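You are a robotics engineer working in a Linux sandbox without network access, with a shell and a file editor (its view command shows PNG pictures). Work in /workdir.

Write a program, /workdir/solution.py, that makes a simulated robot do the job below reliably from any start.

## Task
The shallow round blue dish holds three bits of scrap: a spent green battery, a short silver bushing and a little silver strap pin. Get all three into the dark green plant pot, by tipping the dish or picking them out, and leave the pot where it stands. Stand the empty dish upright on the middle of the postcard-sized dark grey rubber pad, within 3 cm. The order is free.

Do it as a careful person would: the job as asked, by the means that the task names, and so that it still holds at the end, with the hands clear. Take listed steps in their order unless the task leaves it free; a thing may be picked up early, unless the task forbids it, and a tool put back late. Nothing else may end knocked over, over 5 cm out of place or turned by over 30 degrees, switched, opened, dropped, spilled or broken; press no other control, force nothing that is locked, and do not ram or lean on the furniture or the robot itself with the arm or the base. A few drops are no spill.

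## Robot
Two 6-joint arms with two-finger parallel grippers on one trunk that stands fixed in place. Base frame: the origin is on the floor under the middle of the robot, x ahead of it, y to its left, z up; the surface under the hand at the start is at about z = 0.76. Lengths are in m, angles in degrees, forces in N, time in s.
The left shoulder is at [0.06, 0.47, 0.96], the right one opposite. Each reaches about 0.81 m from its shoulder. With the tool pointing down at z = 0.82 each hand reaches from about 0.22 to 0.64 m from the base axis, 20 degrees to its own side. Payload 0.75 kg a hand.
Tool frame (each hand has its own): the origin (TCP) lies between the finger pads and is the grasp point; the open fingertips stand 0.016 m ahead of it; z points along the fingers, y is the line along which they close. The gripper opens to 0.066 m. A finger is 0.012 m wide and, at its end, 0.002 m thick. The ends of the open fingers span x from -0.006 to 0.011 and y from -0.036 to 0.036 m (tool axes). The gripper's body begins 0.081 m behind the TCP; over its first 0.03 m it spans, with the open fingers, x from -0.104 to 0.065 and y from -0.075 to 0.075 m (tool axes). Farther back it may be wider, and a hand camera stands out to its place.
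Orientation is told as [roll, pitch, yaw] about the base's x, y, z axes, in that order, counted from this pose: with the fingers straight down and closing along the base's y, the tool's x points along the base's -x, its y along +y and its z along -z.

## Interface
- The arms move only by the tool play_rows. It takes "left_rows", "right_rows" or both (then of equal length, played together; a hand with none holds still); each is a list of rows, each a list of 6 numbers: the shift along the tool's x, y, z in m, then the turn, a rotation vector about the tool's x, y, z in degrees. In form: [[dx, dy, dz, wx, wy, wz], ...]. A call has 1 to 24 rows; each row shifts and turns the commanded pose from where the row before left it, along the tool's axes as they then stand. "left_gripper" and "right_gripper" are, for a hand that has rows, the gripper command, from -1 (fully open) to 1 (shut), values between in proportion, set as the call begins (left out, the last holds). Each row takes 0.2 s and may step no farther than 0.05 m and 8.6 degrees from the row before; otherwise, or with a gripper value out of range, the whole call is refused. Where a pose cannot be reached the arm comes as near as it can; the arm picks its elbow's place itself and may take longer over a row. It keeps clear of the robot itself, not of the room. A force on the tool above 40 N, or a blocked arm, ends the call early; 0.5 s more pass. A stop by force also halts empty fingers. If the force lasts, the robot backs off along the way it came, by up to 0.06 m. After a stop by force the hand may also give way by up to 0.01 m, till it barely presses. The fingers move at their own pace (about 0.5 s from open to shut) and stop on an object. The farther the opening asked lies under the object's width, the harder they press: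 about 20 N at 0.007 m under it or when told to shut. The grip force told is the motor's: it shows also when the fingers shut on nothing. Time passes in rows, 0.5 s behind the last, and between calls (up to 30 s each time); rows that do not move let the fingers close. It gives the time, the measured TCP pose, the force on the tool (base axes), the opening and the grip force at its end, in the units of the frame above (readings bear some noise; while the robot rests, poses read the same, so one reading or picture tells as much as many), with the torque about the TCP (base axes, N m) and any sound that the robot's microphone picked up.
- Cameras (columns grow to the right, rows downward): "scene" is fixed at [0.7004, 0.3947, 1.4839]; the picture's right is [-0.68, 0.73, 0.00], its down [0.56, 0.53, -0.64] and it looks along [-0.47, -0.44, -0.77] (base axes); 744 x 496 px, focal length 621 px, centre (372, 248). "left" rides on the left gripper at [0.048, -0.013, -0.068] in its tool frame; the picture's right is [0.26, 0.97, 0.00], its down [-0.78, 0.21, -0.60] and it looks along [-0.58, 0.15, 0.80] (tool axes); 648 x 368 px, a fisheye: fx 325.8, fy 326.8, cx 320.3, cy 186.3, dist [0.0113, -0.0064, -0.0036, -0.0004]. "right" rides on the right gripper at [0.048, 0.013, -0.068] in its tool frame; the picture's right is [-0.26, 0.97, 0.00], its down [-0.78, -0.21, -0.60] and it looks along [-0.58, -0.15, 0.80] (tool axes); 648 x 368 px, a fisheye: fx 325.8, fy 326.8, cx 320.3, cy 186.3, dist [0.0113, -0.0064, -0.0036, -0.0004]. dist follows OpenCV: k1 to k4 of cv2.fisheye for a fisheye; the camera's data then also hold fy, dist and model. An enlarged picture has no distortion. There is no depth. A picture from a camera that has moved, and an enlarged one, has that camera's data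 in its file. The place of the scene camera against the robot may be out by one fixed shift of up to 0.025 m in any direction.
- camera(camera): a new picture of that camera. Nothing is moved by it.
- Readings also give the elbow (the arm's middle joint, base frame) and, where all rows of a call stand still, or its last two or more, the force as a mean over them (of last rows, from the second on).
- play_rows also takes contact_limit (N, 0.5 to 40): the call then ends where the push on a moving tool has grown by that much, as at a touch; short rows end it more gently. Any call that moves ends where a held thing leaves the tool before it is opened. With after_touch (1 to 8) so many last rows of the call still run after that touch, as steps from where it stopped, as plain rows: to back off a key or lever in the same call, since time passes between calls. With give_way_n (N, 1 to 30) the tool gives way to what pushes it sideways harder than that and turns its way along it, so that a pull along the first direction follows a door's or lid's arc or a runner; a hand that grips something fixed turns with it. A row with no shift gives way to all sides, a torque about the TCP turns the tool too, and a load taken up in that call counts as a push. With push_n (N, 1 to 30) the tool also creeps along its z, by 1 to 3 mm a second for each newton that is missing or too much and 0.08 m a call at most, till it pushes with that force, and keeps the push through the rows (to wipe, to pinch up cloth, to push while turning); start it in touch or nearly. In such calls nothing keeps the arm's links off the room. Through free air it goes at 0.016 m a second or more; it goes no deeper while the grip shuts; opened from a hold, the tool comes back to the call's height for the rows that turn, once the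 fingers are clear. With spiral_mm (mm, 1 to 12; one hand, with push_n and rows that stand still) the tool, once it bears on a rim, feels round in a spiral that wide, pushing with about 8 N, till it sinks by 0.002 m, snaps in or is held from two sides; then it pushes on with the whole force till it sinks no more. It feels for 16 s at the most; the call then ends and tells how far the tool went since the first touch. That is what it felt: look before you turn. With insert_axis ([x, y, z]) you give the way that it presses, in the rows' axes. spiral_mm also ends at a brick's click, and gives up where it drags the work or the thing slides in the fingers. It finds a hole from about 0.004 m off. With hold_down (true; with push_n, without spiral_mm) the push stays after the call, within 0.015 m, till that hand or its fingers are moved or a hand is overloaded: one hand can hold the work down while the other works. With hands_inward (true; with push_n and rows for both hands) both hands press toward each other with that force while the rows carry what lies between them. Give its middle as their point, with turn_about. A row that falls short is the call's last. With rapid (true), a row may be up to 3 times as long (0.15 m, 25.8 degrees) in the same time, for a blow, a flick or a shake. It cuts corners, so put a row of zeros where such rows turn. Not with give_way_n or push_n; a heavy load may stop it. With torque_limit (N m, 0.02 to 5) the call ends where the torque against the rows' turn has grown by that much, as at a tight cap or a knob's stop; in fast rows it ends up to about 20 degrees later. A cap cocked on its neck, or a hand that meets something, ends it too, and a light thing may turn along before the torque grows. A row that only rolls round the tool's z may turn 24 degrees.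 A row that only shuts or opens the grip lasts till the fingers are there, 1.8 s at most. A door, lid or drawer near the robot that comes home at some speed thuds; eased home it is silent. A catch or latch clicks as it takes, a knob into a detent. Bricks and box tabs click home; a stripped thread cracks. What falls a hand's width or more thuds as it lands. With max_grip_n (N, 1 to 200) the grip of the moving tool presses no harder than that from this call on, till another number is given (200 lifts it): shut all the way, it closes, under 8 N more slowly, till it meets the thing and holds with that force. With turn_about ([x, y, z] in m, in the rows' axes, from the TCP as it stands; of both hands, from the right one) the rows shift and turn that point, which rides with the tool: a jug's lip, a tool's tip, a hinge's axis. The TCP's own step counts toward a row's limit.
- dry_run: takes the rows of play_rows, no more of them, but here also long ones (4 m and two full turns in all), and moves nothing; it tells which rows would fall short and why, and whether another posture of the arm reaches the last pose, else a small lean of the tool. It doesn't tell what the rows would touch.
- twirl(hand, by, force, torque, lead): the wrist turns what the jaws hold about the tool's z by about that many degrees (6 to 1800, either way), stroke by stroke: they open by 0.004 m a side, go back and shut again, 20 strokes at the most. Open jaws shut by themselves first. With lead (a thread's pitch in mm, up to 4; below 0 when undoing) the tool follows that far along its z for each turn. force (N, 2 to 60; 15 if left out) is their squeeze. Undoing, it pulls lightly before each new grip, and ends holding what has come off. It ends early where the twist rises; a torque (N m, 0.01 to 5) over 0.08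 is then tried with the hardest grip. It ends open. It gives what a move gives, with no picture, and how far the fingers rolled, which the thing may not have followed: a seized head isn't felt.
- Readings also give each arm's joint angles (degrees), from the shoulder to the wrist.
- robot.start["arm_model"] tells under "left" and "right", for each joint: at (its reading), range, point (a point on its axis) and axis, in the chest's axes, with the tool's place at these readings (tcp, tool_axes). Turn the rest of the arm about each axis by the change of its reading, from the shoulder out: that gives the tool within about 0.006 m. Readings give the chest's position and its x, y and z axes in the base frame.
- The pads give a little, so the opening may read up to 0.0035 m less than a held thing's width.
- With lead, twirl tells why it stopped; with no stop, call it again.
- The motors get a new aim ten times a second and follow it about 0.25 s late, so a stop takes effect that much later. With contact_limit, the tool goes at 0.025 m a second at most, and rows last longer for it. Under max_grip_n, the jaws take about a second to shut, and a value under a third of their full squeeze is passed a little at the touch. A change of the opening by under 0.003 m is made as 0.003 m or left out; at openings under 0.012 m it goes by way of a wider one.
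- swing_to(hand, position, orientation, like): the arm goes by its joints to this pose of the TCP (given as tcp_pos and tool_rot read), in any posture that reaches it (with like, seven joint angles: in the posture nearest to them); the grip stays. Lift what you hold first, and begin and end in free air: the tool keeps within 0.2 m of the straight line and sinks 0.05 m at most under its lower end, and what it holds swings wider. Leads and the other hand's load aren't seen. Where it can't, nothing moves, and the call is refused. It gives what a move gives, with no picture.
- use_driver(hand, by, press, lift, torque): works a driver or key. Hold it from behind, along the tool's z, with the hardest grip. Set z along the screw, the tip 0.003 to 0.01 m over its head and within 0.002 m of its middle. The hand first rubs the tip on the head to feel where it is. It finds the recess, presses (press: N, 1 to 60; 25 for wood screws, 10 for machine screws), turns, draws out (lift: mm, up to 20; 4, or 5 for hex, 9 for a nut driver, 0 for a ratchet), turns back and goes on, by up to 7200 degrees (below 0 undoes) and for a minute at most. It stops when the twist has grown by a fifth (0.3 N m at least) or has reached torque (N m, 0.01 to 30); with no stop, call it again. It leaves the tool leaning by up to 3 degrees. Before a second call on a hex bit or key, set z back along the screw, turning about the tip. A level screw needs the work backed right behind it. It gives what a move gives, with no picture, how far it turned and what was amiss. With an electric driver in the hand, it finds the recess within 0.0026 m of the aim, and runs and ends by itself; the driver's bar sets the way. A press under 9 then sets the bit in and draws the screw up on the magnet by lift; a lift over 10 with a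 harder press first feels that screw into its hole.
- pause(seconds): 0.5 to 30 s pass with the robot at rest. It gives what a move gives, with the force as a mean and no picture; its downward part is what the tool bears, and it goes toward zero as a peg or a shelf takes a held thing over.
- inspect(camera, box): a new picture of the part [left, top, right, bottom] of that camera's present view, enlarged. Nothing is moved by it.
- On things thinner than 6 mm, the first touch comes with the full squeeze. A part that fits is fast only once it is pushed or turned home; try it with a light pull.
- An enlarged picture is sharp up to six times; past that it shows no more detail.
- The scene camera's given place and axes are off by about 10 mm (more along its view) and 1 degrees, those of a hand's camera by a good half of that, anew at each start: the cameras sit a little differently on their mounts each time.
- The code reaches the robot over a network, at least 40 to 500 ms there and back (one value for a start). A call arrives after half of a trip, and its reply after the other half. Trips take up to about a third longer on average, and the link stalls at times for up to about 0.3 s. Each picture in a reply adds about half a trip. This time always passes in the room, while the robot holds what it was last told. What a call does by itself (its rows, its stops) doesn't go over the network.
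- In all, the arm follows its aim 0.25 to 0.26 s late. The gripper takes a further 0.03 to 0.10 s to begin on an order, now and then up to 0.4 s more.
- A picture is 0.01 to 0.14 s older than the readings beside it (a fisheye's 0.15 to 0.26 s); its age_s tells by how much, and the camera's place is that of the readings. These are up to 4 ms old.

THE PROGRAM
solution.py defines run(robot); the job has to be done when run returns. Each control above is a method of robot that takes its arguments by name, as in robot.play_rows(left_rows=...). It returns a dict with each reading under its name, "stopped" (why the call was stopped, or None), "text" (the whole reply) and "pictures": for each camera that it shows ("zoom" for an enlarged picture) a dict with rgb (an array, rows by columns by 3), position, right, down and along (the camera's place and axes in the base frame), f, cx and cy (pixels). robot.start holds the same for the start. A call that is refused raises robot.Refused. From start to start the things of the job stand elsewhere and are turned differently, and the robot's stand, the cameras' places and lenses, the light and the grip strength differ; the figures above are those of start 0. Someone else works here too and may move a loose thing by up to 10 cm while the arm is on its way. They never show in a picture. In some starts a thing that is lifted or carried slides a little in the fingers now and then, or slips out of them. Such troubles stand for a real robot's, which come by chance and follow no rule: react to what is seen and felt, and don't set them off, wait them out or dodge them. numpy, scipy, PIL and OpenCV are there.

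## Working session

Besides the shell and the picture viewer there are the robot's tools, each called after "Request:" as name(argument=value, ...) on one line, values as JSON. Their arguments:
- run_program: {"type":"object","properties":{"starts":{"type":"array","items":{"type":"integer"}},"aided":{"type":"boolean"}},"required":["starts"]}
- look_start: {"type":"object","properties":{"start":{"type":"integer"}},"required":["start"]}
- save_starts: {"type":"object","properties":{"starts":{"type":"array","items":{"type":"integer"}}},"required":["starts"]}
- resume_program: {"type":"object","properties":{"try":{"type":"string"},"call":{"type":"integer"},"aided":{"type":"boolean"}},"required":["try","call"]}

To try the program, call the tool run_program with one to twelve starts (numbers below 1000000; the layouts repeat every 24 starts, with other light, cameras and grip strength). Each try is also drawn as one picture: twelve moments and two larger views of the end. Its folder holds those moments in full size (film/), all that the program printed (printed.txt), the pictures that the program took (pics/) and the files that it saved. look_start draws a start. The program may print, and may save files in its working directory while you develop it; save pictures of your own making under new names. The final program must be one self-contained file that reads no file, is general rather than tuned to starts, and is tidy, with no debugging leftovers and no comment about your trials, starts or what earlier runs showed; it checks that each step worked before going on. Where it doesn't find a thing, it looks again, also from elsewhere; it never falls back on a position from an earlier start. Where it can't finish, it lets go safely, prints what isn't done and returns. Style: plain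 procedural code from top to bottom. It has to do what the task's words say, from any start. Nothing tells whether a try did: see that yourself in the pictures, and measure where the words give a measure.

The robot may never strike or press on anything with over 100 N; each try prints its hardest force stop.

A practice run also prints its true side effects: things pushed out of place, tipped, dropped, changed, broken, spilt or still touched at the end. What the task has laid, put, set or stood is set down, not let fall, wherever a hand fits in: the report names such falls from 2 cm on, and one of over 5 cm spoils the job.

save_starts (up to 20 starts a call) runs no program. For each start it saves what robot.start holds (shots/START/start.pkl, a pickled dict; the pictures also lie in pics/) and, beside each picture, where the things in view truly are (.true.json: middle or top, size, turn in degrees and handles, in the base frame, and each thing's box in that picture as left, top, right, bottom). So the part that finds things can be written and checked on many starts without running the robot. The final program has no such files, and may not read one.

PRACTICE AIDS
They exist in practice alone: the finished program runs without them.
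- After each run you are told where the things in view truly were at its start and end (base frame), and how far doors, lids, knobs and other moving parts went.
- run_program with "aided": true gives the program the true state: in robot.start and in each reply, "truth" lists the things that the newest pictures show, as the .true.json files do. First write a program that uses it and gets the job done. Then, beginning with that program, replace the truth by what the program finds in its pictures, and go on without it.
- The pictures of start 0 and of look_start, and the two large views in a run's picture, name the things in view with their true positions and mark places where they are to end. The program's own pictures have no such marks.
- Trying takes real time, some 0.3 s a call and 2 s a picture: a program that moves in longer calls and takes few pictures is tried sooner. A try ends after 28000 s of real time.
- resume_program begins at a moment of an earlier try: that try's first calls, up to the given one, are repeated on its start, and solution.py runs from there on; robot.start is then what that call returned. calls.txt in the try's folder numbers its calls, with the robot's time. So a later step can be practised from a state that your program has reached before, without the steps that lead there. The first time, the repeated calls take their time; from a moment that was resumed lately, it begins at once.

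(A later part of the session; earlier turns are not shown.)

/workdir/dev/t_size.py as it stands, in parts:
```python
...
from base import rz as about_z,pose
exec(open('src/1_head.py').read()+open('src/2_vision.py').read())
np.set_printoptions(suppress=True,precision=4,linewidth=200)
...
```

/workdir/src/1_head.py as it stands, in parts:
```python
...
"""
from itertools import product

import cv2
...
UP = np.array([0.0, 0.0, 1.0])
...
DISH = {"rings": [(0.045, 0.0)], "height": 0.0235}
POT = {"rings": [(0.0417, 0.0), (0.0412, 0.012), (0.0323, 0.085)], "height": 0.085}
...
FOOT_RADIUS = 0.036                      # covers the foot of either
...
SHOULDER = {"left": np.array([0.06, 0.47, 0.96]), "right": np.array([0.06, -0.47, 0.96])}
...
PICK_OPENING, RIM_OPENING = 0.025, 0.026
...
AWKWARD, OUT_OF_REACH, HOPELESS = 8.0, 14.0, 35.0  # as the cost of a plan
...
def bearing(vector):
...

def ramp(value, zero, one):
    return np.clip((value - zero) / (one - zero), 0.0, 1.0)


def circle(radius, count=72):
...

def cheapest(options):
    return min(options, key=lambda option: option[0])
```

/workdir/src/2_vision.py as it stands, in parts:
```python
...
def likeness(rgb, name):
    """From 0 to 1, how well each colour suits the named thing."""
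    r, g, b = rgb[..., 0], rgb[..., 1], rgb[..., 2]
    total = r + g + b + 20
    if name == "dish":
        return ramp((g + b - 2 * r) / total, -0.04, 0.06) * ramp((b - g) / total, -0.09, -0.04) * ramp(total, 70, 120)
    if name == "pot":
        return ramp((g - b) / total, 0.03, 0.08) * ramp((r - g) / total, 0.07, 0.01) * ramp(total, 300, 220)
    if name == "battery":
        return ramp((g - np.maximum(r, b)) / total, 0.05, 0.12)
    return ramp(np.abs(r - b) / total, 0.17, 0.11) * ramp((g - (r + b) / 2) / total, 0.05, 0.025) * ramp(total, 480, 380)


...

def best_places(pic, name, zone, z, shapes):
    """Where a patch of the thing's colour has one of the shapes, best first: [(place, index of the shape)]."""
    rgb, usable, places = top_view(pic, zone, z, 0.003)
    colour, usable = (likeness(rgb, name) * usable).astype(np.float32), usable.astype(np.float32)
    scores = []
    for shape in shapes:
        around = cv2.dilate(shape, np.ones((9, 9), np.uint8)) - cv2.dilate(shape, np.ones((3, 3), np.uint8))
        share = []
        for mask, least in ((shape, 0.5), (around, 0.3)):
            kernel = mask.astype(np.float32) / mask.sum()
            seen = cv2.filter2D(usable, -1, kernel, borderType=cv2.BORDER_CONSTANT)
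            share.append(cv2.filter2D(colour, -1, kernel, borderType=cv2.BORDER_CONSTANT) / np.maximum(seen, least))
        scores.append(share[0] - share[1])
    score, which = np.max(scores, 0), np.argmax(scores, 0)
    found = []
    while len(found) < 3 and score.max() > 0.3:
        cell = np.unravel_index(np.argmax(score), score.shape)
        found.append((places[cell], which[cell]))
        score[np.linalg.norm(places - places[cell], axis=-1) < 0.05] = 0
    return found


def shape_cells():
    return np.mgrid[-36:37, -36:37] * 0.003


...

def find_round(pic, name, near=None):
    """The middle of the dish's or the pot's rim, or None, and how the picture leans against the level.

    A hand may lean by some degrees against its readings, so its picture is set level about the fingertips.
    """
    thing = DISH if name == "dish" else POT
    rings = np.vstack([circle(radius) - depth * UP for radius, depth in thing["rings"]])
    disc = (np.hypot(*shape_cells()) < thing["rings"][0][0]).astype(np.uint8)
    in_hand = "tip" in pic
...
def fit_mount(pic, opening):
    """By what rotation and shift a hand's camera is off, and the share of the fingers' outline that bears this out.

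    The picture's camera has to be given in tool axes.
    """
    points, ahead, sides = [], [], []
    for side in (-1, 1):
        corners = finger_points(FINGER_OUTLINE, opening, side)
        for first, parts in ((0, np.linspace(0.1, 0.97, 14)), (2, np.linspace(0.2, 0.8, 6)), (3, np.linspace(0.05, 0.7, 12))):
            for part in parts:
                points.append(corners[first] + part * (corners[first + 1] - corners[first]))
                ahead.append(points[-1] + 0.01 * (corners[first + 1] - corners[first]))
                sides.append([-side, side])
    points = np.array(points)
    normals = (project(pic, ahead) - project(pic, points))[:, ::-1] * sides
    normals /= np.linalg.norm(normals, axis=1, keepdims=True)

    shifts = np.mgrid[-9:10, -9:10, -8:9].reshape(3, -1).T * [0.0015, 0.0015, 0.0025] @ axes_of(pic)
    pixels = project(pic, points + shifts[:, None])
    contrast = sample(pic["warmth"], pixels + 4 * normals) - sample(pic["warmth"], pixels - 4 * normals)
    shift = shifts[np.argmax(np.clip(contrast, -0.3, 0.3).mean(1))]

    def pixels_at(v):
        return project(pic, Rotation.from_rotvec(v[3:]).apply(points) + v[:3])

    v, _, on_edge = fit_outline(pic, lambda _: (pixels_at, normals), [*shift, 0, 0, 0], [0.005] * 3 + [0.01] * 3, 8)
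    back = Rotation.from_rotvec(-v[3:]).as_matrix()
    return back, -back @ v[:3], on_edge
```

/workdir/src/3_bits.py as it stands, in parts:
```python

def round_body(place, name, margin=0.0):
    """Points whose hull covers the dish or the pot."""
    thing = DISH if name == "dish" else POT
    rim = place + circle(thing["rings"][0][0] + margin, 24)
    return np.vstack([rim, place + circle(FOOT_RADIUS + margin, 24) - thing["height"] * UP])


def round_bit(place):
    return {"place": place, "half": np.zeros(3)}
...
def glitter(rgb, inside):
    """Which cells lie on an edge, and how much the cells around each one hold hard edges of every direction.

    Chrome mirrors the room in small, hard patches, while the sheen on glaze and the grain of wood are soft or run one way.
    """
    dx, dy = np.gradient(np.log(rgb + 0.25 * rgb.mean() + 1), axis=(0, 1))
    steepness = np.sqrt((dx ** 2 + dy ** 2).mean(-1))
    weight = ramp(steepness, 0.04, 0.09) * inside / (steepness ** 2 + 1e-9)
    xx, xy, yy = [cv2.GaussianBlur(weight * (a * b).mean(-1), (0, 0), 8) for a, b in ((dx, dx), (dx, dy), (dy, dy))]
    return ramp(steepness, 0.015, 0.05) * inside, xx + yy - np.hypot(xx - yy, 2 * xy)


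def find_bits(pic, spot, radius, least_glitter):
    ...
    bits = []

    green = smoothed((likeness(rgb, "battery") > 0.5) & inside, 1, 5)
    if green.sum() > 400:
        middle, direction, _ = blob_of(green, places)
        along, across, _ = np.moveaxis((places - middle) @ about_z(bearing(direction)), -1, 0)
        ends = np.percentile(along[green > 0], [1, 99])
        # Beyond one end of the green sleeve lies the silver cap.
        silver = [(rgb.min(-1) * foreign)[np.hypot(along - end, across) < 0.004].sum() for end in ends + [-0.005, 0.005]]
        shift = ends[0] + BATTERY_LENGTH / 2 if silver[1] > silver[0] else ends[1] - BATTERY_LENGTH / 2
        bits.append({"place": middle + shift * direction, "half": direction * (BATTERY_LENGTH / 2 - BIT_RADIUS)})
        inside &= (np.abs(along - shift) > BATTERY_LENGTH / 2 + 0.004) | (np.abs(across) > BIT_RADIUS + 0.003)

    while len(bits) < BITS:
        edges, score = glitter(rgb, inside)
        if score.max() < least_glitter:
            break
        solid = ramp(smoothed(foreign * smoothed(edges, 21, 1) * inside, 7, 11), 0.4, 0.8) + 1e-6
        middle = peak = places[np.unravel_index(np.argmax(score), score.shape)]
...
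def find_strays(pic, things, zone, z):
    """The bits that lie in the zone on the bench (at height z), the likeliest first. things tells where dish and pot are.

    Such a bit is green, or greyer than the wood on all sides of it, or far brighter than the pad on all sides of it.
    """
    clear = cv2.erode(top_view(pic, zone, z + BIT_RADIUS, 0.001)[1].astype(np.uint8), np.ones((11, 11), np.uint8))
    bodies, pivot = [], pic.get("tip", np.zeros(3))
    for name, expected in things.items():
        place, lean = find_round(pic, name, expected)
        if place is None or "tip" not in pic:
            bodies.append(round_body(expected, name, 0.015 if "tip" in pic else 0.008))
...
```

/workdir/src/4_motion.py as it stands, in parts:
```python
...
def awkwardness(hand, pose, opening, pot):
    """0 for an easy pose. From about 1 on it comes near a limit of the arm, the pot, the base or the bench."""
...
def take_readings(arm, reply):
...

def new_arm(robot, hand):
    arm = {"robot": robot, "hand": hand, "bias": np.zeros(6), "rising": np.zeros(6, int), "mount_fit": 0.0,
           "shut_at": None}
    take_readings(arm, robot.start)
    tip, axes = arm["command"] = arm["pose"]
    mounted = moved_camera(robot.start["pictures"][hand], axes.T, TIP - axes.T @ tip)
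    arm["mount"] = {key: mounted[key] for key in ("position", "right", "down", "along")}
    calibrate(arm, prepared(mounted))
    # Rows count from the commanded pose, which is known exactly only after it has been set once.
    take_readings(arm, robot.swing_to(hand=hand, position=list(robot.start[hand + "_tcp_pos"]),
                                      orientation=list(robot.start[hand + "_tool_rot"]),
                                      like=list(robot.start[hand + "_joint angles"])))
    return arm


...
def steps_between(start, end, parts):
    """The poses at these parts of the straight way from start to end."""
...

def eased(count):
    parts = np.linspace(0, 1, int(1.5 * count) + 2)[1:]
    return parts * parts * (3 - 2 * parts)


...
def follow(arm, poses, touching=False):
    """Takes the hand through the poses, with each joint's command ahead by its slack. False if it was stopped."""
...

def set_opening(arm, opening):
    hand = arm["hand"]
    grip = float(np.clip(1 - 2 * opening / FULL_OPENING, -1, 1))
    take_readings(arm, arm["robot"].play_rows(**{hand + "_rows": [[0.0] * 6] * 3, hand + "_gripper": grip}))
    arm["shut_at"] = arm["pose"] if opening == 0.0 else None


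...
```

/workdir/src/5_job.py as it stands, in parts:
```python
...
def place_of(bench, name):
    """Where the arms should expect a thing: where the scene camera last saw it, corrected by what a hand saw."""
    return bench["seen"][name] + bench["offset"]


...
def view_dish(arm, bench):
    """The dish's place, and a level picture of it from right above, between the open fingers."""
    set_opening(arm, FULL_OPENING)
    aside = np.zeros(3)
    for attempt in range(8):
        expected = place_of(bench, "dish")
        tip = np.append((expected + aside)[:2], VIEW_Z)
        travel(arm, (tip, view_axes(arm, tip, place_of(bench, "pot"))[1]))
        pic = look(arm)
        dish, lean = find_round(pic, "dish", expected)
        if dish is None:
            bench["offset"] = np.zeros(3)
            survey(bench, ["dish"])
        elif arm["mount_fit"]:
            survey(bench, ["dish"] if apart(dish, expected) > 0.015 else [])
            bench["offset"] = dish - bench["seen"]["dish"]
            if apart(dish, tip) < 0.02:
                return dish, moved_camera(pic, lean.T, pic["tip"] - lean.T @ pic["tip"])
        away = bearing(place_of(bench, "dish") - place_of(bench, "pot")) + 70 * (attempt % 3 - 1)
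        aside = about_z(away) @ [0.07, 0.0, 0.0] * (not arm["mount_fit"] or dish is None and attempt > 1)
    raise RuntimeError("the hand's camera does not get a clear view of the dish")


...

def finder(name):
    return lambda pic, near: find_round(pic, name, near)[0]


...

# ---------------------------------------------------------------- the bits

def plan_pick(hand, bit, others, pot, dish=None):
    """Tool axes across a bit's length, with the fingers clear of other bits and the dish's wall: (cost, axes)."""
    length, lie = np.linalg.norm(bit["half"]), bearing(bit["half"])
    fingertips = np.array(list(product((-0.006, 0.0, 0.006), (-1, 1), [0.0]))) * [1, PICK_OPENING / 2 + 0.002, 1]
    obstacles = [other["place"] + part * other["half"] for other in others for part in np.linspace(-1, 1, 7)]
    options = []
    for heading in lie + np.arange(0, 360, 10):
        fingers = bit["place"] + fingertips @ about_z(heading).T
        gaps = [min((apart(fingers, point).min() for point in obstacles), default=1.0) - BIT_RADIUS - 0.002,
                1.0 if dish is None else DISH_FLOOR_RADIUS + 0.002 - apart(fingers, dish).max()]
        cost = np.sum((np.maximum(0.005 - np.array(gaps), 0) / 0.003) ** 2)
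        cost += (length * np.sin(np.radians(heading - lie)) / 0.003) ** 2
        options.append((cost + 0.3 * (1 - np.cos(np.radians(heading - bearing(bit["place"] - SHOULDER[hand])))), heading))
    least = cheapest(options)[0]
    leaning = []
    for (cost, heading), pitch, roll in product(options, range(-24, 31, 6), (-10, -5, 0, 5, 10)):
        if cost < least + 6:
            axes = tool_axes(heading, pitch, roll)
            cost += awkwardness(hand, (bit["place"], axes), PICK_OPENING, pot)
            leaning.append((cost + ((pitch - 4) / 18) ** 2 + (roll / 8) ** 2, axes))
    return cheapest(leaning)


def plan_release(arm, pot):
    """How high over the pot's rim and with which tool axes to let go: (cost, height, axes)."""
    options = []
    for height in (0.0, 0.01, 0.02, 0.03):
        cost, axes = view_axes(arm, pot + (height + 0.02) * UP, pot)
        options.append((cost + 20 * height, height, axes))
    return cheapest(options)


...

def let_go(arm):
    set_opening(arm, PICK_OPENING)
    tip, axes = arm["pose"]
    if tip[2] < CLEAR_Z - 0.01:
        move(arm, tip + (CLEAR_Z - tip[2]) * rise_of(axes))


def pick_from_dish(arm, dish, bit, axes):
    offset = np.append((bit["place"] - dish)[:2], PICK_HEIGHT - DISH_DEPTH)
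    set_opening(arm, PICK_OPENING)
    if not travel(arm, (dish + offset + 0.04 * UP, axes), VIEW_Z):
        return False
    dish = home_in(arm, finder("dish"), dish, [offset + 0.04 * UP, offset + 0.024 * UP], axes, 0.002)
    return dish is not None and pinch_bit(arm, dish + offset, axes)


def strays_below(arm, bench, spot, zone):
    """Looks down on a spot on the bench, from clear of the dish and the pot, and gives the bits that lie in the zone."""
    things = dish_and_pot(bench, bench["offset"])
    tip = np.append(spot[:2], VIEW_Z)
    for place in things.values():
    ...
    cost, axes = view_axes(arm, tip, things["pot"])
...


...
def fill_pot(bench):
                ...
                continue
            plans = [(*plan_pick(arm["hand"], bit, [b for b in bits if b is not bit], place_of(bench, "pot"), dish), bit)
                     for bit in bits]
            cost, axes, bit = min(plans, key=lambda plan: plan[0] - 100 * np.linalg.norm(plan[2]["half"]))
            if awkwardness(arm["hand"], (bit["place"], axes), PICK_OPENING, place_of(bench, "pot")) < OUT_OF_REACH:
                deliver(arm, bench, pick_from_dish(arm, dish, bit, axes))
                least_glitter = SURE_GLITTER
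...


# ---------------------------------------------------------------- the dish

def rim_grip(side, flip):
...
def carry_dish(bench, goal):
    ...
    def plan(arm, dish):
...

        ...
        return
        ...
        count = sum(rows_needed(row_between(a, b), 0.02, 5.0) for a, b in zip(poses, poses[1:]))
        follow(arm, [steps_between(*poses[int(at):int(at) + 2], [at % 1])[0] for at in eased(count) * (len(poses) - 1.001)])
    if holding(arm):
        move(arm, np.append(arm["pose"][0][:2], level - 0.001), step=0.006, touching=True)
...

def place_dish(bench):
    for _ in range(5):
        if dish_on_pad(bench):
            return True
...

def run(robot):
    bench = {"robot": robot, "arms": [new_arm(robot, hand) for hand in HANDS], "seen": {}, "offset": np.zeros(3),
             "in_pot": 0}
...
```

```bash
cd /workdir && python - <<'E'
def edit(p, *pairs):
    s=open(p).read()
    for a,b in pairs:
        assert s.count(a)==1,(p,a,s.count(a))
        s=s.replace(a,b)
    open(p,'w').write(s)
edit('src/1_head.py',
('from itertools import product\n','from contextlib import suppress\nfrom itertools import product\n'),
('''def cheapest(options):
''','''def cheapest(options):
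    """Of tuples that begin with a cost, the one with the least."""
'''),
('''def ramp(value, zero, one):
''','''def ramp(value, zero, one):
    """0 at the one value, 1 at the other, and in proportion between them."""
'''))
edit('src/2_vision.py',
('''    return ramp(np.abs(r - b) / total, 0.17, 0.11) * ramp((g - (r + b) / 2) / total, 0.05, 0.025) * ramp(total, 480, 380)
''','''    grey = ramp(np.abs(r - b) / total, 0.17, 0.11) * ramp((g - (r + b) / 2) / total, 0.05, 0.025)
    return grey * ramp(total, 480, 380)
'''),
('''        for first, parts in ((0, np.linspace(0.1, 0.97, 14)), (2, np.linspace(0.2, 0.8, 6)), (3, np.linspace(0.05, 0.7, 12))):
            for part in parts:
''','''        for first, stretch in ((0, (0.1, 0.97, 14)), (2, (0.2, 0.8, 6)), (3, (0.05, 0.7, 12))):
            for part in np.linspace(*stretch):
'''),
('''def best_places(''','''# ---------------------------------------------------------------- finding the dish, the pot, the pad and the fingers

def best_places('''),
('''def shape_cells():
''','''def shape_cells():
    """The x and y of the cells in which shapes for best_places are drawn."""
'''),
('''def find_round(pic''','''def round_body(place, name, margin=0.0):
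    """Points whose hull covers the dish or the pot."""
    thing = DISH if name == "dish" else POT
    rim = place + circle(thing["rings"][0][0] + margin, 24)
    return np.vstack([rim, place + circle(FOOT_RADIUS + margin, 24) - thing["height"] * UP])


def find_round(pic'''))
edit('src/3_bits.py',
('''def round_body(place, name, margin=0.0):
    """Points whose hull covers the dish or the pot."""
    thing = DISH if name == "dish" else POT
    rim = place + circle(thing["rings"][0][0] + margin, 24)
    return np.vstack([rim, place + circle(FOOT_RADIUS + margin, 24) - thing["height"] * UP])


''','''# ---------------------------------------------------------------- finding the bits

'''),
('''    Chrome mirrors the room in small, hard patches, while the sheen on glaze and the grain of wood are soft or run one way.
''','''    Chrome mirrors the room in small, hard patches. The sheen on glaze is soft, and the grain of wood runs one way.
'''),
('''        silver = [(rgb.min(-1) * foreign)[np.hypot(along - end, across) < 0.004].sum() for end in ends + [-0.005, 0.005]]
''','''        silver = [(rgb.min(-1) * foreign)[np.hypot(along - end, across) < 0.004].sum()
                  for end in ends + [-0.005, 0.005]]
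'''),
('''    """The bits that lie in the zone on the bench (at height z), the likeliest first. things tells where dish and pot are.
''','''    """The bits in the zone on the bench (at height z), the likeliest first. things tells where dish and pot are.
'''))
edit('src/4_motion.py',
('''    take_readings(arm, robot.swing_to(hand=hand, position=list(robot.start[hand + "_tcp_pos"]),
                                      orientation=list(robot.start[hand + "_tool_rot"]),
                                      like=list(robot.start[hand + "_joint angles"])))
''','''    with suppress(robot.Refused):
        take_readings(arm, robot.swing_to(hand=hand, position=list(robot.start[hand + "_tcp_pos"]),
                                          orientation=list(robot.start[hand + "_tool_rot"]),
                                          like=list(robot.start[hand + "_joint angles"])))
'''),
('''def new_arm(robot, hand):
''','''def new_arm(robot, hand):
    """What is known of an arm: its pose, its last command, its joints' slack, its camera's place and its grip."""
'''),
('''def eased(count):
''','''def eased(count):
    """Parts of a way that begin and end slowly, and are nowhere longer than one in count."""
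'''),
('''def set_opening(arm, opening):
''','''def set_opening(arm, opening):
    """Opens or shuts the fingers. Where they were shut is kept, so that what they hold can be put back."""
'''))
edit('src/5_job.py',
('''    """Where the arms should expect a thing: where the scene camera last saw it, corrected by what a hand saw."""
    return bench["seen"][name] + bench["offset"]
''','''    """Where the arms should expect a thing: where the scene camera last saw it, corrected by what a hand saw."""
    return bench["seen"][name] + bench["offset"]
'''),
('''        away = bearing(place_of(bench, "dish")''','''        # From over the bare wood beside the dish, the fingers stand out better and hide another part of it.
        away = bearing(place_of(bench, "dish")'''),
('''def finder(name):
''','''def finder(name):
    """A find for home_in that looks for the dish or the pot."""
'''),
('''# ---------------------------------------------------------------- the bits
''','''# ---------------------------------------------------------------- taking the bits to the pot
'''),
('''        options.append((cost + 0.3 * (1 - np.cos(np.radians(heading - bearing(bit["place"] - SHOULDER[hand])))), heading))
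''','''        cost += 0.3 * (1 - np.cos(np.radians(heading - bearing(bit["place"] - SHOULDER[hand]))))
        options.append((cost, heading))
'''),
('''def let_go(arm):
''','''def let_go(arm):
    """Opens the fingers and draws them back till they are higher than the pot."""
'''),
('''def pick_from_dish(arm, dish, bit, axes):
''','''def pick_from_dish(arm, dish, bit, axes):
    """Picks up a bit, steering by the dish's rim, as the fingers hide the bit itself. True if it is held."""
'''),
('''    """Looks down on a spot on the bench, from clear of the dish and the pot, and gives the bits that lie in the zone."""
''','''    """Looks down on a spot on the bench, from clear of the dish and the pot, and gives the bits in the zone."""
'''),
('''            plans = [(*plan_pick(arm["hand"], bit, [b for b in bits if b is not bit], place_of(bench, "pot"), dish), bit)
                     for bit in bits]
            cost, axes, bit = min(plans, key=lambda plan: plan[0] - 100 * np.linalg.norm(plan[2]["half"]))
            if awkwardness(arm["hand"], (bit["place"], axes), PICK_OPENING, place_of(bench, "pot")) < OUT_OF_REACH:
''','''            bit, axes = choose_bit(arm, bits, dish, place_of(bench, "pot"))
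            if awkwardness(arm["hand"], (bit["place"], axes), PICK_OPENING, place_of(bench, "pot")) < OUT_OF_REACH:
'''),
('''def plan_release(''','''def choose_bit(arm, bits, dish, pot):
    """The bit to take next, and the tool axes for it. A long one is preferred, since it hems in the others."""
    options = []
    for bit in bits:
        cost, axes = plan_pick(arm["hand"], bit, [other for other in bits if other is not bit], pot, dish)
        options.append((cost - 100 * np.linalg.norm(bit["half"]), bit, axes))
    return cheapest(options)[1:]


def plan_release('''),
('''        follow(arm, [steps_between(*poses[int(at):int(at) + 2], [at % 1])[0] for at in eased(count) * (len(poses) - 1.001)])
''','''        stations = eased(count) * (len(poses) - 1.001)
        follow(arm, [steps_between(*poses[int(at):int(at) + 2], [at % 1])[0] for at in stations])
'''),
('''# ---------------------------------------------------------------- the dish
''','''# ---------------------------------------------------------------- carrying the dish
'''),
('''def place_dish(bench):
''','''def place_dish(bench):
    """Carries the dish to the pad until it is seen to stand on its middle. True if it does."""
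'''),
('''def run(robot):
''','''# ---------------------------------------------------------------- the job

def run(robot):
'''))
E
./build.sh; awk 'length>120{print FILENAME": "FNR": "length}' src/*.py; sed -n '/taking the bits to the pot/,$p' solution.py
```

```text
1145 solution.py
# ---------------------------------------------------------------- taking the bits to the pot

def plan_pick(hand, bit, others, pot, dish=None):
    """Tool axes across a bit's length, with the fingers clear of other bits and the dish's wall: (cost, axes)."""
    length, lie = np.linalg.norm(bit["half"]), bearing(bit["half"])
    fingertips = np.array(list(product((-0.006, 0.0, 0.006), (-1, 1), [0.0]))) * [1, PICK_OPENING / 2 + 0.002, 1]
    obstacles = [other["place"] + part * other["half"] for other in others for part in np.linspace(-1, 1, 7)]
    options = []
    for heading in lie + np.arange(0, 360, 10):
        fingers = bit["place"] + fingertips @ about_z(heading).T
        gaps = [min((apart(fingers, point).min() for point in obstacles), default=1.0) - BIT_RADIUS - 0.002,
                1.0 if dish is None else DISH_FLOOR_RADIUS + 0.002 - apart(fingers, dish).max()]
        cost = np.sum((np.maximum(0.005 - np.array(gaps), 0) / 0.003) ** 2)
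        cost += (length * np.sin(np.radians(heading - lie)) / 0.003) ** 2
        cost += 0.3 * (1 - np.cos(np.radians(heading - bearing(bit["place"] - SHOULDER[hand]))))
        options.append((cost, heading))
    least = cheapest(options)[0]
    leaning = []
    for (cost, heading), pitch, roll in product(options, range(-24, 31, 6), (-10, -5, 0, 5, 10)):
        if cost < least + 6:
            axes = tool_axes(heading, pitch, roll)
            cost += awkwardness(hand, (bit["place"], axes), PICK_OPENING, pot)
            leaning.append((cost + ((pitch - 4) / 18) ** 2 + (roll / 8) ** 2, axes))
    return cheapest(leaning)


def choose_bit(arm, bits, dish, pot):
    """The bit to take next, and the tool axes for it. A long one is preferred, since it hems in the others."""
    options = []
    for bit in bits:
        cost, axes = plan_pick(arm["hand"], bit, [other for other in bits if other is not bit], pot, dish)
        options.append((cost - 100 * np.linalg.norm(bit["half"]), bit, axes))
    return cheapest(options)[1:]


def plan_release(arm, pot):
    """How high over the pot's rim and with which tool axes to let go: (cost, height, axes)."""
    options = []
    for height in (0.0, 0.01, 0.02, 0.03):
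        cost, axes = view_axes(arm, pot + (height + 0.02) * UP, pot)
        options.append((cost + 20 * height, height, axes))
    return cheapest(options)


def fetch_cost(arm, place, pot):
    """How hard it is for the arm to take a bit from the place to the pot."""
    return plan_pick(arm["hand"], round_bit(place), [], pot)[0] + plan_release(arm, pot)[0]


def pinch_bit(arm, tip, axes):
    """Goes down the last stretch and shuts the fingers. True if they hold something thicker than the dish's wall."""
    if move(arm, tip, axes, 0.008, touching=True):
        set_opening(arm, 0.0)
    return holding(arm) and arm["opening"] > 0.005


def let_go(arm):
    """Opens the fingers and draws them back till they are higher than the pot."""
    set_opening(arm, PICK_OPENING)
    tip, axes = arm["pose"]
    if tip[2] < CLEAR_Z - 0.01:
        move(arm, tip + (CLEAR_Z - tip[2]) * rise_of(axes))


def pick_from_dish(arm, dish, bit, axes):
    """Picks up a bit, steering by the dish's rim, as the fingers hide the bit itself. True if it is held."""
    offset = np.append((bit["place"] - dish)[:2], PICK_HEIGHT - DISH_DEPTH)
    set_opening(arm, PICK_OPENING)
    if not travel(arm, (dish + offset + 0.04 * UP, axes), VIEW_Z):
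        return False
    dish = home_in(arm, finder("dish"), dish, [offset + 0.04 * UP, offset + 0.024 * UP], axes, 0.002)
    return dish is not None and pinch_bit(arm, dish + offset, axes)


def strays_below(arm, bench, spot, zone):
    """Looks down on a spot on the bench, from clear of the dish and the pot, and gives the bits in the zone."""
    things = dish_and_pot(bench, bench["offset"])
    tip = np.append(spot[:2], VIEW_Z)
    for place in things.values():
        tip += about_z(bearing(tip - place)) @ [max(0.085 - apart(tip, place), 0.0), 0.0, 0.0]
    cost, axes = view_axes(arm, tip, things["pot"])
    set_opening(arm, FULL_OPENING)
    return find_strays(look(arm), things, zone, spot[2]) if cost < HOPELESS and travel(arm, (tip, axes)) else []


def pick_from_bench(arm, bench, spot):
    """Picks up the bit that lies on the bench near the spot, if a closer look bears it out."""
    things = dish_and_pot(bench, bench["offset"])

    def find(pic, near):
        places = [bit["place"] for bit in find_strays(pic, things, zone_around(near, 0.06), near[2])]
        return min(places, key=lambda place: apart(place, near), default=None)

    bits = sorted(strays_below(arm, bench, spot, zone_around(spot, 0.06)), key=lambda bit: apart(bit["place"], spot))
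    if not bits:
        return False
    rim = [round_bit(place) for place in things["dish"] + circle(0.038, 36)]
    cost, axes = plan_pick(arm["hand"], bits[0], bits[1:] + rim, things["pot"])
    # The fingers go in and out along their own length, as the pot's rim may overhang the bit.
    rise = rise_of(axes)
    clear = bits[0]["place"] + (CLEAR_Z - TABLE_Z) * rise
    set_opening(arm, PICK_OPENING)
    if cost > HOPELESS or not travel(arm, (clear, axes)):
        return False
    place = home_in(arm, find, bits[0]["place"], [0.05 * rise], axes, 0.005)
    if place is None:
        return False
    # A bit is too small to tell its distance, so the bench's height is felt before the last aim is taken.
    move(arm, place + 0.015 * rise, axes, 0.008)
    feel_down(arm, place[2] - 0.02)
    corner = np.abs(axes[2, :2]) @ [0.005, PICK_OPENING / 2]
    place = home_in(arm, find, np.append(place[:2], arm["pose"][0][2] - corner), [0.03 * rise], axes, 0.004)
    return place is not None and pinch_bit(arm, place + (corner + 0.001) * UP, axes) and move(arm, clear, axes)


def put_back(arm):
    """Sets what the hand holds down where it was picked up."""
    tip, axes = arm["shut_at"]
    if travel(arm, (tip + (CLEAR_Z - tip[2]) * rise_of(axes), axes)) and move(arm, tip + 0.025 * rise_of(axes), axes):
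        move(arm, tip + 0.015 * UP, axes, 0.008)
        feel_down(arm, tip[2] - 0.002)
    let_go(arm)


def off_pot(arm, pot):
    """How far beside the pot's middle a new picture shows the fingertips, or None if it does not show the pot."""
    pot = find_round(look(arm), "pot", pot)[0]
    return None if pot is None else apart(arm["pose"][0], pot)


def drop_in_pot(arm, bench):
    """Carries the held bit to the pot's mouth and lets go. False if the bit got lost or the pot was not reached."""
    for attempt in range(5):
        expected = place_of(bench, "pot")
        cost, height, axes = plan_release(arm, expected)
        if cost > OUT_OF_REACH:
            return False
        # The fingers hide much of a pot that is right under them, so it is looked at from short of it.
        back = rise_of(axes) - UP
        far, near = [up * UP + back * min(up, most / np.linalg.norm(back))
                     for up, most in ((0.06, 0.11), (0.042, 0.05))]
        arrived = travel(arm, (expected + far, axes))
        if not holding(arm):
            return False
        pot = find_round(look(arm), "pot", expected)[0] if arrived else None
        if pot is None:
            survey(bench, ["pot"])
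            continue
        bench["seen"]["pot"] = pot - bench["offset"]
        pot = home_in(arm, finder("pot"), pot, [near], axes, 0.015) if apart(pot, expected) < 0.035 else None
        if pot is not None and move(arm, pot + near[2] * UP, axes) and move(arm, pot + height * UP, axes, 0.012):
            off = off_pot(arm, pot)
            if holding(arm) and (attempt > 1 if off is None else off < 0.013):
                set_opening(arm, arm["opening"] + 0.014)
                set_opening(arm, FULL_OPENING)
                off = off_pot(arm, pot)
                return off is not None and off < 0.035
    return False


def deliver(arm, bench, picked):
    """Follows up a pick: counts the bit once it is in the pot, and leaves the hand empty in any case."""
    if not picked:
        let_go(arm)
    elif drop_in_pot(arm, bench):
        bench["in_pot"] += 1
    elif holding(arm):
        put_back(arm)
    else:
        bench["lost_at"] = arm["pose"][0] - bench["offset"]
        let_go(arm)


def suspects(bench, lost_at):
    """Yields places where a stray bit seems to lie: by the scene camera, then by a hand's, from round dish and pot."""
    overview(bench, ["dish", "pot"])
    things, zone = dish_and_pot(bench), zone_around(lost_at, ROLL_REACH)
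    for bit in find_strays(scene_picture(bench), things, zone, TABLE_Z):
        yield bit["place"] + bench["offset"]
    spots = np.vstack([place + circle(0.1, 5) for place in things.values()])
    for spot in [lost_at, *sorted(spots, key=lambda spot: apart(spot, lost_at))]:
        spot = np.append(spot[:2], TABLE_Z) + bench["offset"]
        _, arm = handiest(bench, lambda arm: view_axes(arm, np.append(spot[:2], VIEW_Z), place_of(bench, "pot"))[0])
        for bit in strays_below(arm, bench, spot, zone):
            yield bit["place"]


def fetch_stray(bench):
    """Searches the bench for a missing bit and takes it to the pot. True if one was picked up."""
    tried = []
    for spot in suspects(bench, bench["lost_at"]):
        lay_there_before = find_strays(*bench["first_sight"], zone_around(spot - bench["offset"], 0.04), TABLE_Z)
        if not lay_there_before and sum(apart(spot, other) < 0.025 for other in tried) < 3:
            tried.append(spot)
            cost, arm = handiest(bench, lambda arm: fetch_cost(arm, spot, place_of(bench, "pot")))
            picked = cost < 2 * HOPELESS and pick_from_bench(arm, bench, spot)
            deliver(arm, bench, picked)
            if picked:
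                return True
    return False


def bring_dish_in(bench):
    """Carries the dish to where one hand reaches both it and the pot: onto the pad, if that will do."""
    dish, pot = place_of(bench, "dish"), place_of(bench, "pot")
    options = []
    for spot in [place_of(bench, "pad")[:2], *product((0.3, 0.4), (-0.08, 0.0, 0.08))]:
        spot = np.append(spot, dish[2])
        cost = min(fetch_cost(arm, spot - DISH_DEPTH * UP, pot) for arm in bench["arms"])
        cost += min(plan_carry(hand, dish, spot, pot)[0] for hand in HANDS) + 2 * bool(options)
        options.append((cost + 100 * (apart(spot, pot) < 0.12 or apart(spot, dish) < 0.03), spot))
    carry_dish(bench, cheapest(options)[1] - bench["offset"])
    overview(bench, ["dish", "pot"])


def fill_pot(bench):
    """Takes bit after bit to the pot, until the dish shows empty and all are counted or no more can be found."""
    least_glitter, dish_moves = SURE_GLITTER, 0
    for _ in range(4 * BITS):
        floor, pot = place_of(bench, "dish") - DISH_DEPTH * UP, place_of(bench, "pot")
        cost, arm = handiest(bench, lambda arm: fetch_cost(arm, floor, pot))
        if cost < AWKWARD or dish_moves > 1:
            dish, pic = view_dish(arm, bench)
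            bits = find_bits(pic, dish - DISH_DEPTH * UP, 0.039, least_glitter)[:max(BITS - bench["in_pot"], 1)]
            if not bits:
                if bench["in_pot"] >= BITS or least_glitter == FAINT_GLITTER:
                    return
                least_glitter = SURE_GLITTER if fetch_stray(bench) else FAINT_GLITTER
                continue
            bit, axes = choose_bit(arm, bits, dish, place_of(bench, "pot"))
            if awkwardness(arm["hand"], (bit["place"], axes), PICK_OPENING, place_of(bench, "pot")) < OUT_OF_REACH:
                deliver(arm, bench, pick_from_dish(arm, dish, bit, axes))
                least_glitter = SURE_GLITTER
                continue
        if dish_moves > 1:
            return
        bring_dish_in(bench)
        dish_moves += 1


# ---------------------------------------------------------------- carrying the dish

def rim_grip(side, flip):
    """A pinch on the dish's wall on the side with this bearing: the fingertips' offset from the dish, and axes."""
    axes = tool_axes(side + 90 * flip, 0.0, flip * DISH_WALL_LEAN)
    return about_z(side) @ [0.0435, 0.0, 0.0] + 0.012 * axes[:, 2], axes


def plan_carry(hand, dish, goal, pot):
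    """The best way to take the dish round the pot: (cost, poses from the pinch to the set-down)."""
    parts = np.linspace(0, 1, 9)[:, None]
    across = np.cross(UP, goal - dish) / max(apart(goal, dish), 0.05)
    ways = []
    for bulge in np.arange(-0.18, 0.19, 0.03):
        way = dish + parts * (goal - dish) + np.sin(np.pi * parts) * bulge * across
        gap = apart(way, pot) - DISH["rings"][0][0] - POT["rings"][0][0]
        wanted = np.minimum(0.045, np.minimum(gap[0] + apart(way, dish) / 3, gap[-1] + apart(way, goal) / 3))
        excess = np.append((wanted - gap) / 0.015, (BASE_FRONT + 0.09 - way[1:-1, 0]) / 0.02)
        ways.append((np.sum(np.maximum(excess, 0) ** 2) + (bulge / 0.12) ** 2, way))
    options = []
    turns = range(-90, 91, 30)
    for (cost, way), first, last, flip in product(sorted(ways, key=lambda way: way[0])[:2], turns, turns, (-1, 1)):
        poses = []
        for place, part in zip(way, parts[:, 0]):
            offset, axes = rim_grip(bearing(place - SHOULDER[hand]) + 180 + first + part * (last - first), flip)
            poses.append((place + offset, axes))
        cost += max(awkwardness(hand, pose, RIM_OPENING, pot) for pose in poses)
        options.append((cost + (first / 120) ** 2 + ((last - first) / 120) ** 2, poses))
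    return cheapest(options)


def carry_dish(bench, goal):
    """Pinches the dish's wall, carries the dish low to the goal (as the scene camera sees it) and sets it down."""
    def plan(arm, dish):
        way = np.append((goal - bench["seen"]["dish"])[:2], 0.0)
        return plan_carry(arm["hand"], dish, dish + way, place_of(bench, "pot"))

    _, arm = handiest(bench, lambda arm: plan(arm, place_of(bench, "dish"))[0])
    dish, _ = view_dish(arm, bench)
    cost, poses = plan(arm, dish)
    offset, axes = poses[0][0] - dish, poses[0][1]
    set_opening(arm, RIM_OPENING)
    if cost > HOPELESS or not travel(arm, (dish + offset - 0.05 * axes[:, 2], axes), VIEW_Z):
        return
    dish = home_in(arm, finder("dish"), dish, [offset - 0.05 * axes[:, 2], offset - 0.025 * axes[:, 2]], axes, 0.002)
    if dish is None or not move(arm, dish + offset, axes, 0.008):
        return
    set_opening(arm, 0.0)
    level = arm["pose"][0][2]
    if holding(arm) and move(arm, arm["pose"][0] + CARRY_HEIGHT * UP, step=0.008):
        shift = dish + offset + CARRY_HEIGHT * UP - poses[0][0]
        poses = [(tip + shift, axes) for tip, axes in poses]
        count = sum(rows_needed(row_between(a, b), 0.02, 5.0) for a, b in zip(poses, poses[1:]))
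        stations = eased(count) * (len(poses) - 1.001)
        follow(arm, [steps_between(*poses[int(at):int(at) + 2], [at % 1])[0] for at in stations])
    if holding(arm):
        move(arm, np.append(arm["pose"][0][:2], level - 0.001), step=0.006, touching=True)
    set_opening(arm, 0.023)
    move(arm, arm["pose"][0] - 0.06 * arm["pose"][1][:, 2], step=0.01)


def dish_on_pad(bench):
    overview(bench, ["dish", "pot", "pad"])
    return apart(bench["seen"]["dish"], bench["seen"]["pad"]) < 0.015


def place_dish(bench):
    """Carries the dish to the pad until it is seen to stand on its middle. True if it does."""
    for _ in range(5):
        if dish_on_pad(bench):
            return True
        carry_dish(bench, bench["seen"]["pad"])
    return dish_on_pad(bench)


# ---------------------------------------------------------------- the job

def run(robot):
    bench = {"robot": robot, "arms": [new_arm(robot, hand) for hand in HANDS], "seen": {}, "offset": np.zeros(3),
             "in_pot": 0}
    placed = False
    try:
        overview(bench, ["dish", "pot", "pad"])
        bench["first_sight"] = prepared(robot.start["pictures"]["scene"]), dish_and_pot(bench)
        bench["lost_at"] = bench["seen"]["dish"]
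        # A bit that could not be got at may lie free once the dish has been moved, hence a second round.
        for _ in range(2):
            if bench["in_pot"] < BITS:
                placed = False
                fill_pot(bench)
                placed = place_dish(bench)
    except (RuntimeError, robot.Refused) as trouble:
        print("Stopped:", trouble)
    for arm in bench["arms"]:
        if holding(arm):
            put_back(arm)
        park(arm)
    if bench["in_pot"] < BITS:
        print(f"Not done: only {bench['in_pot']} of the {BITS} bits are known to be in the pot.")
    if not placed:
        print("Not done: the dish is not known to stand on the middle of the pad.")
```

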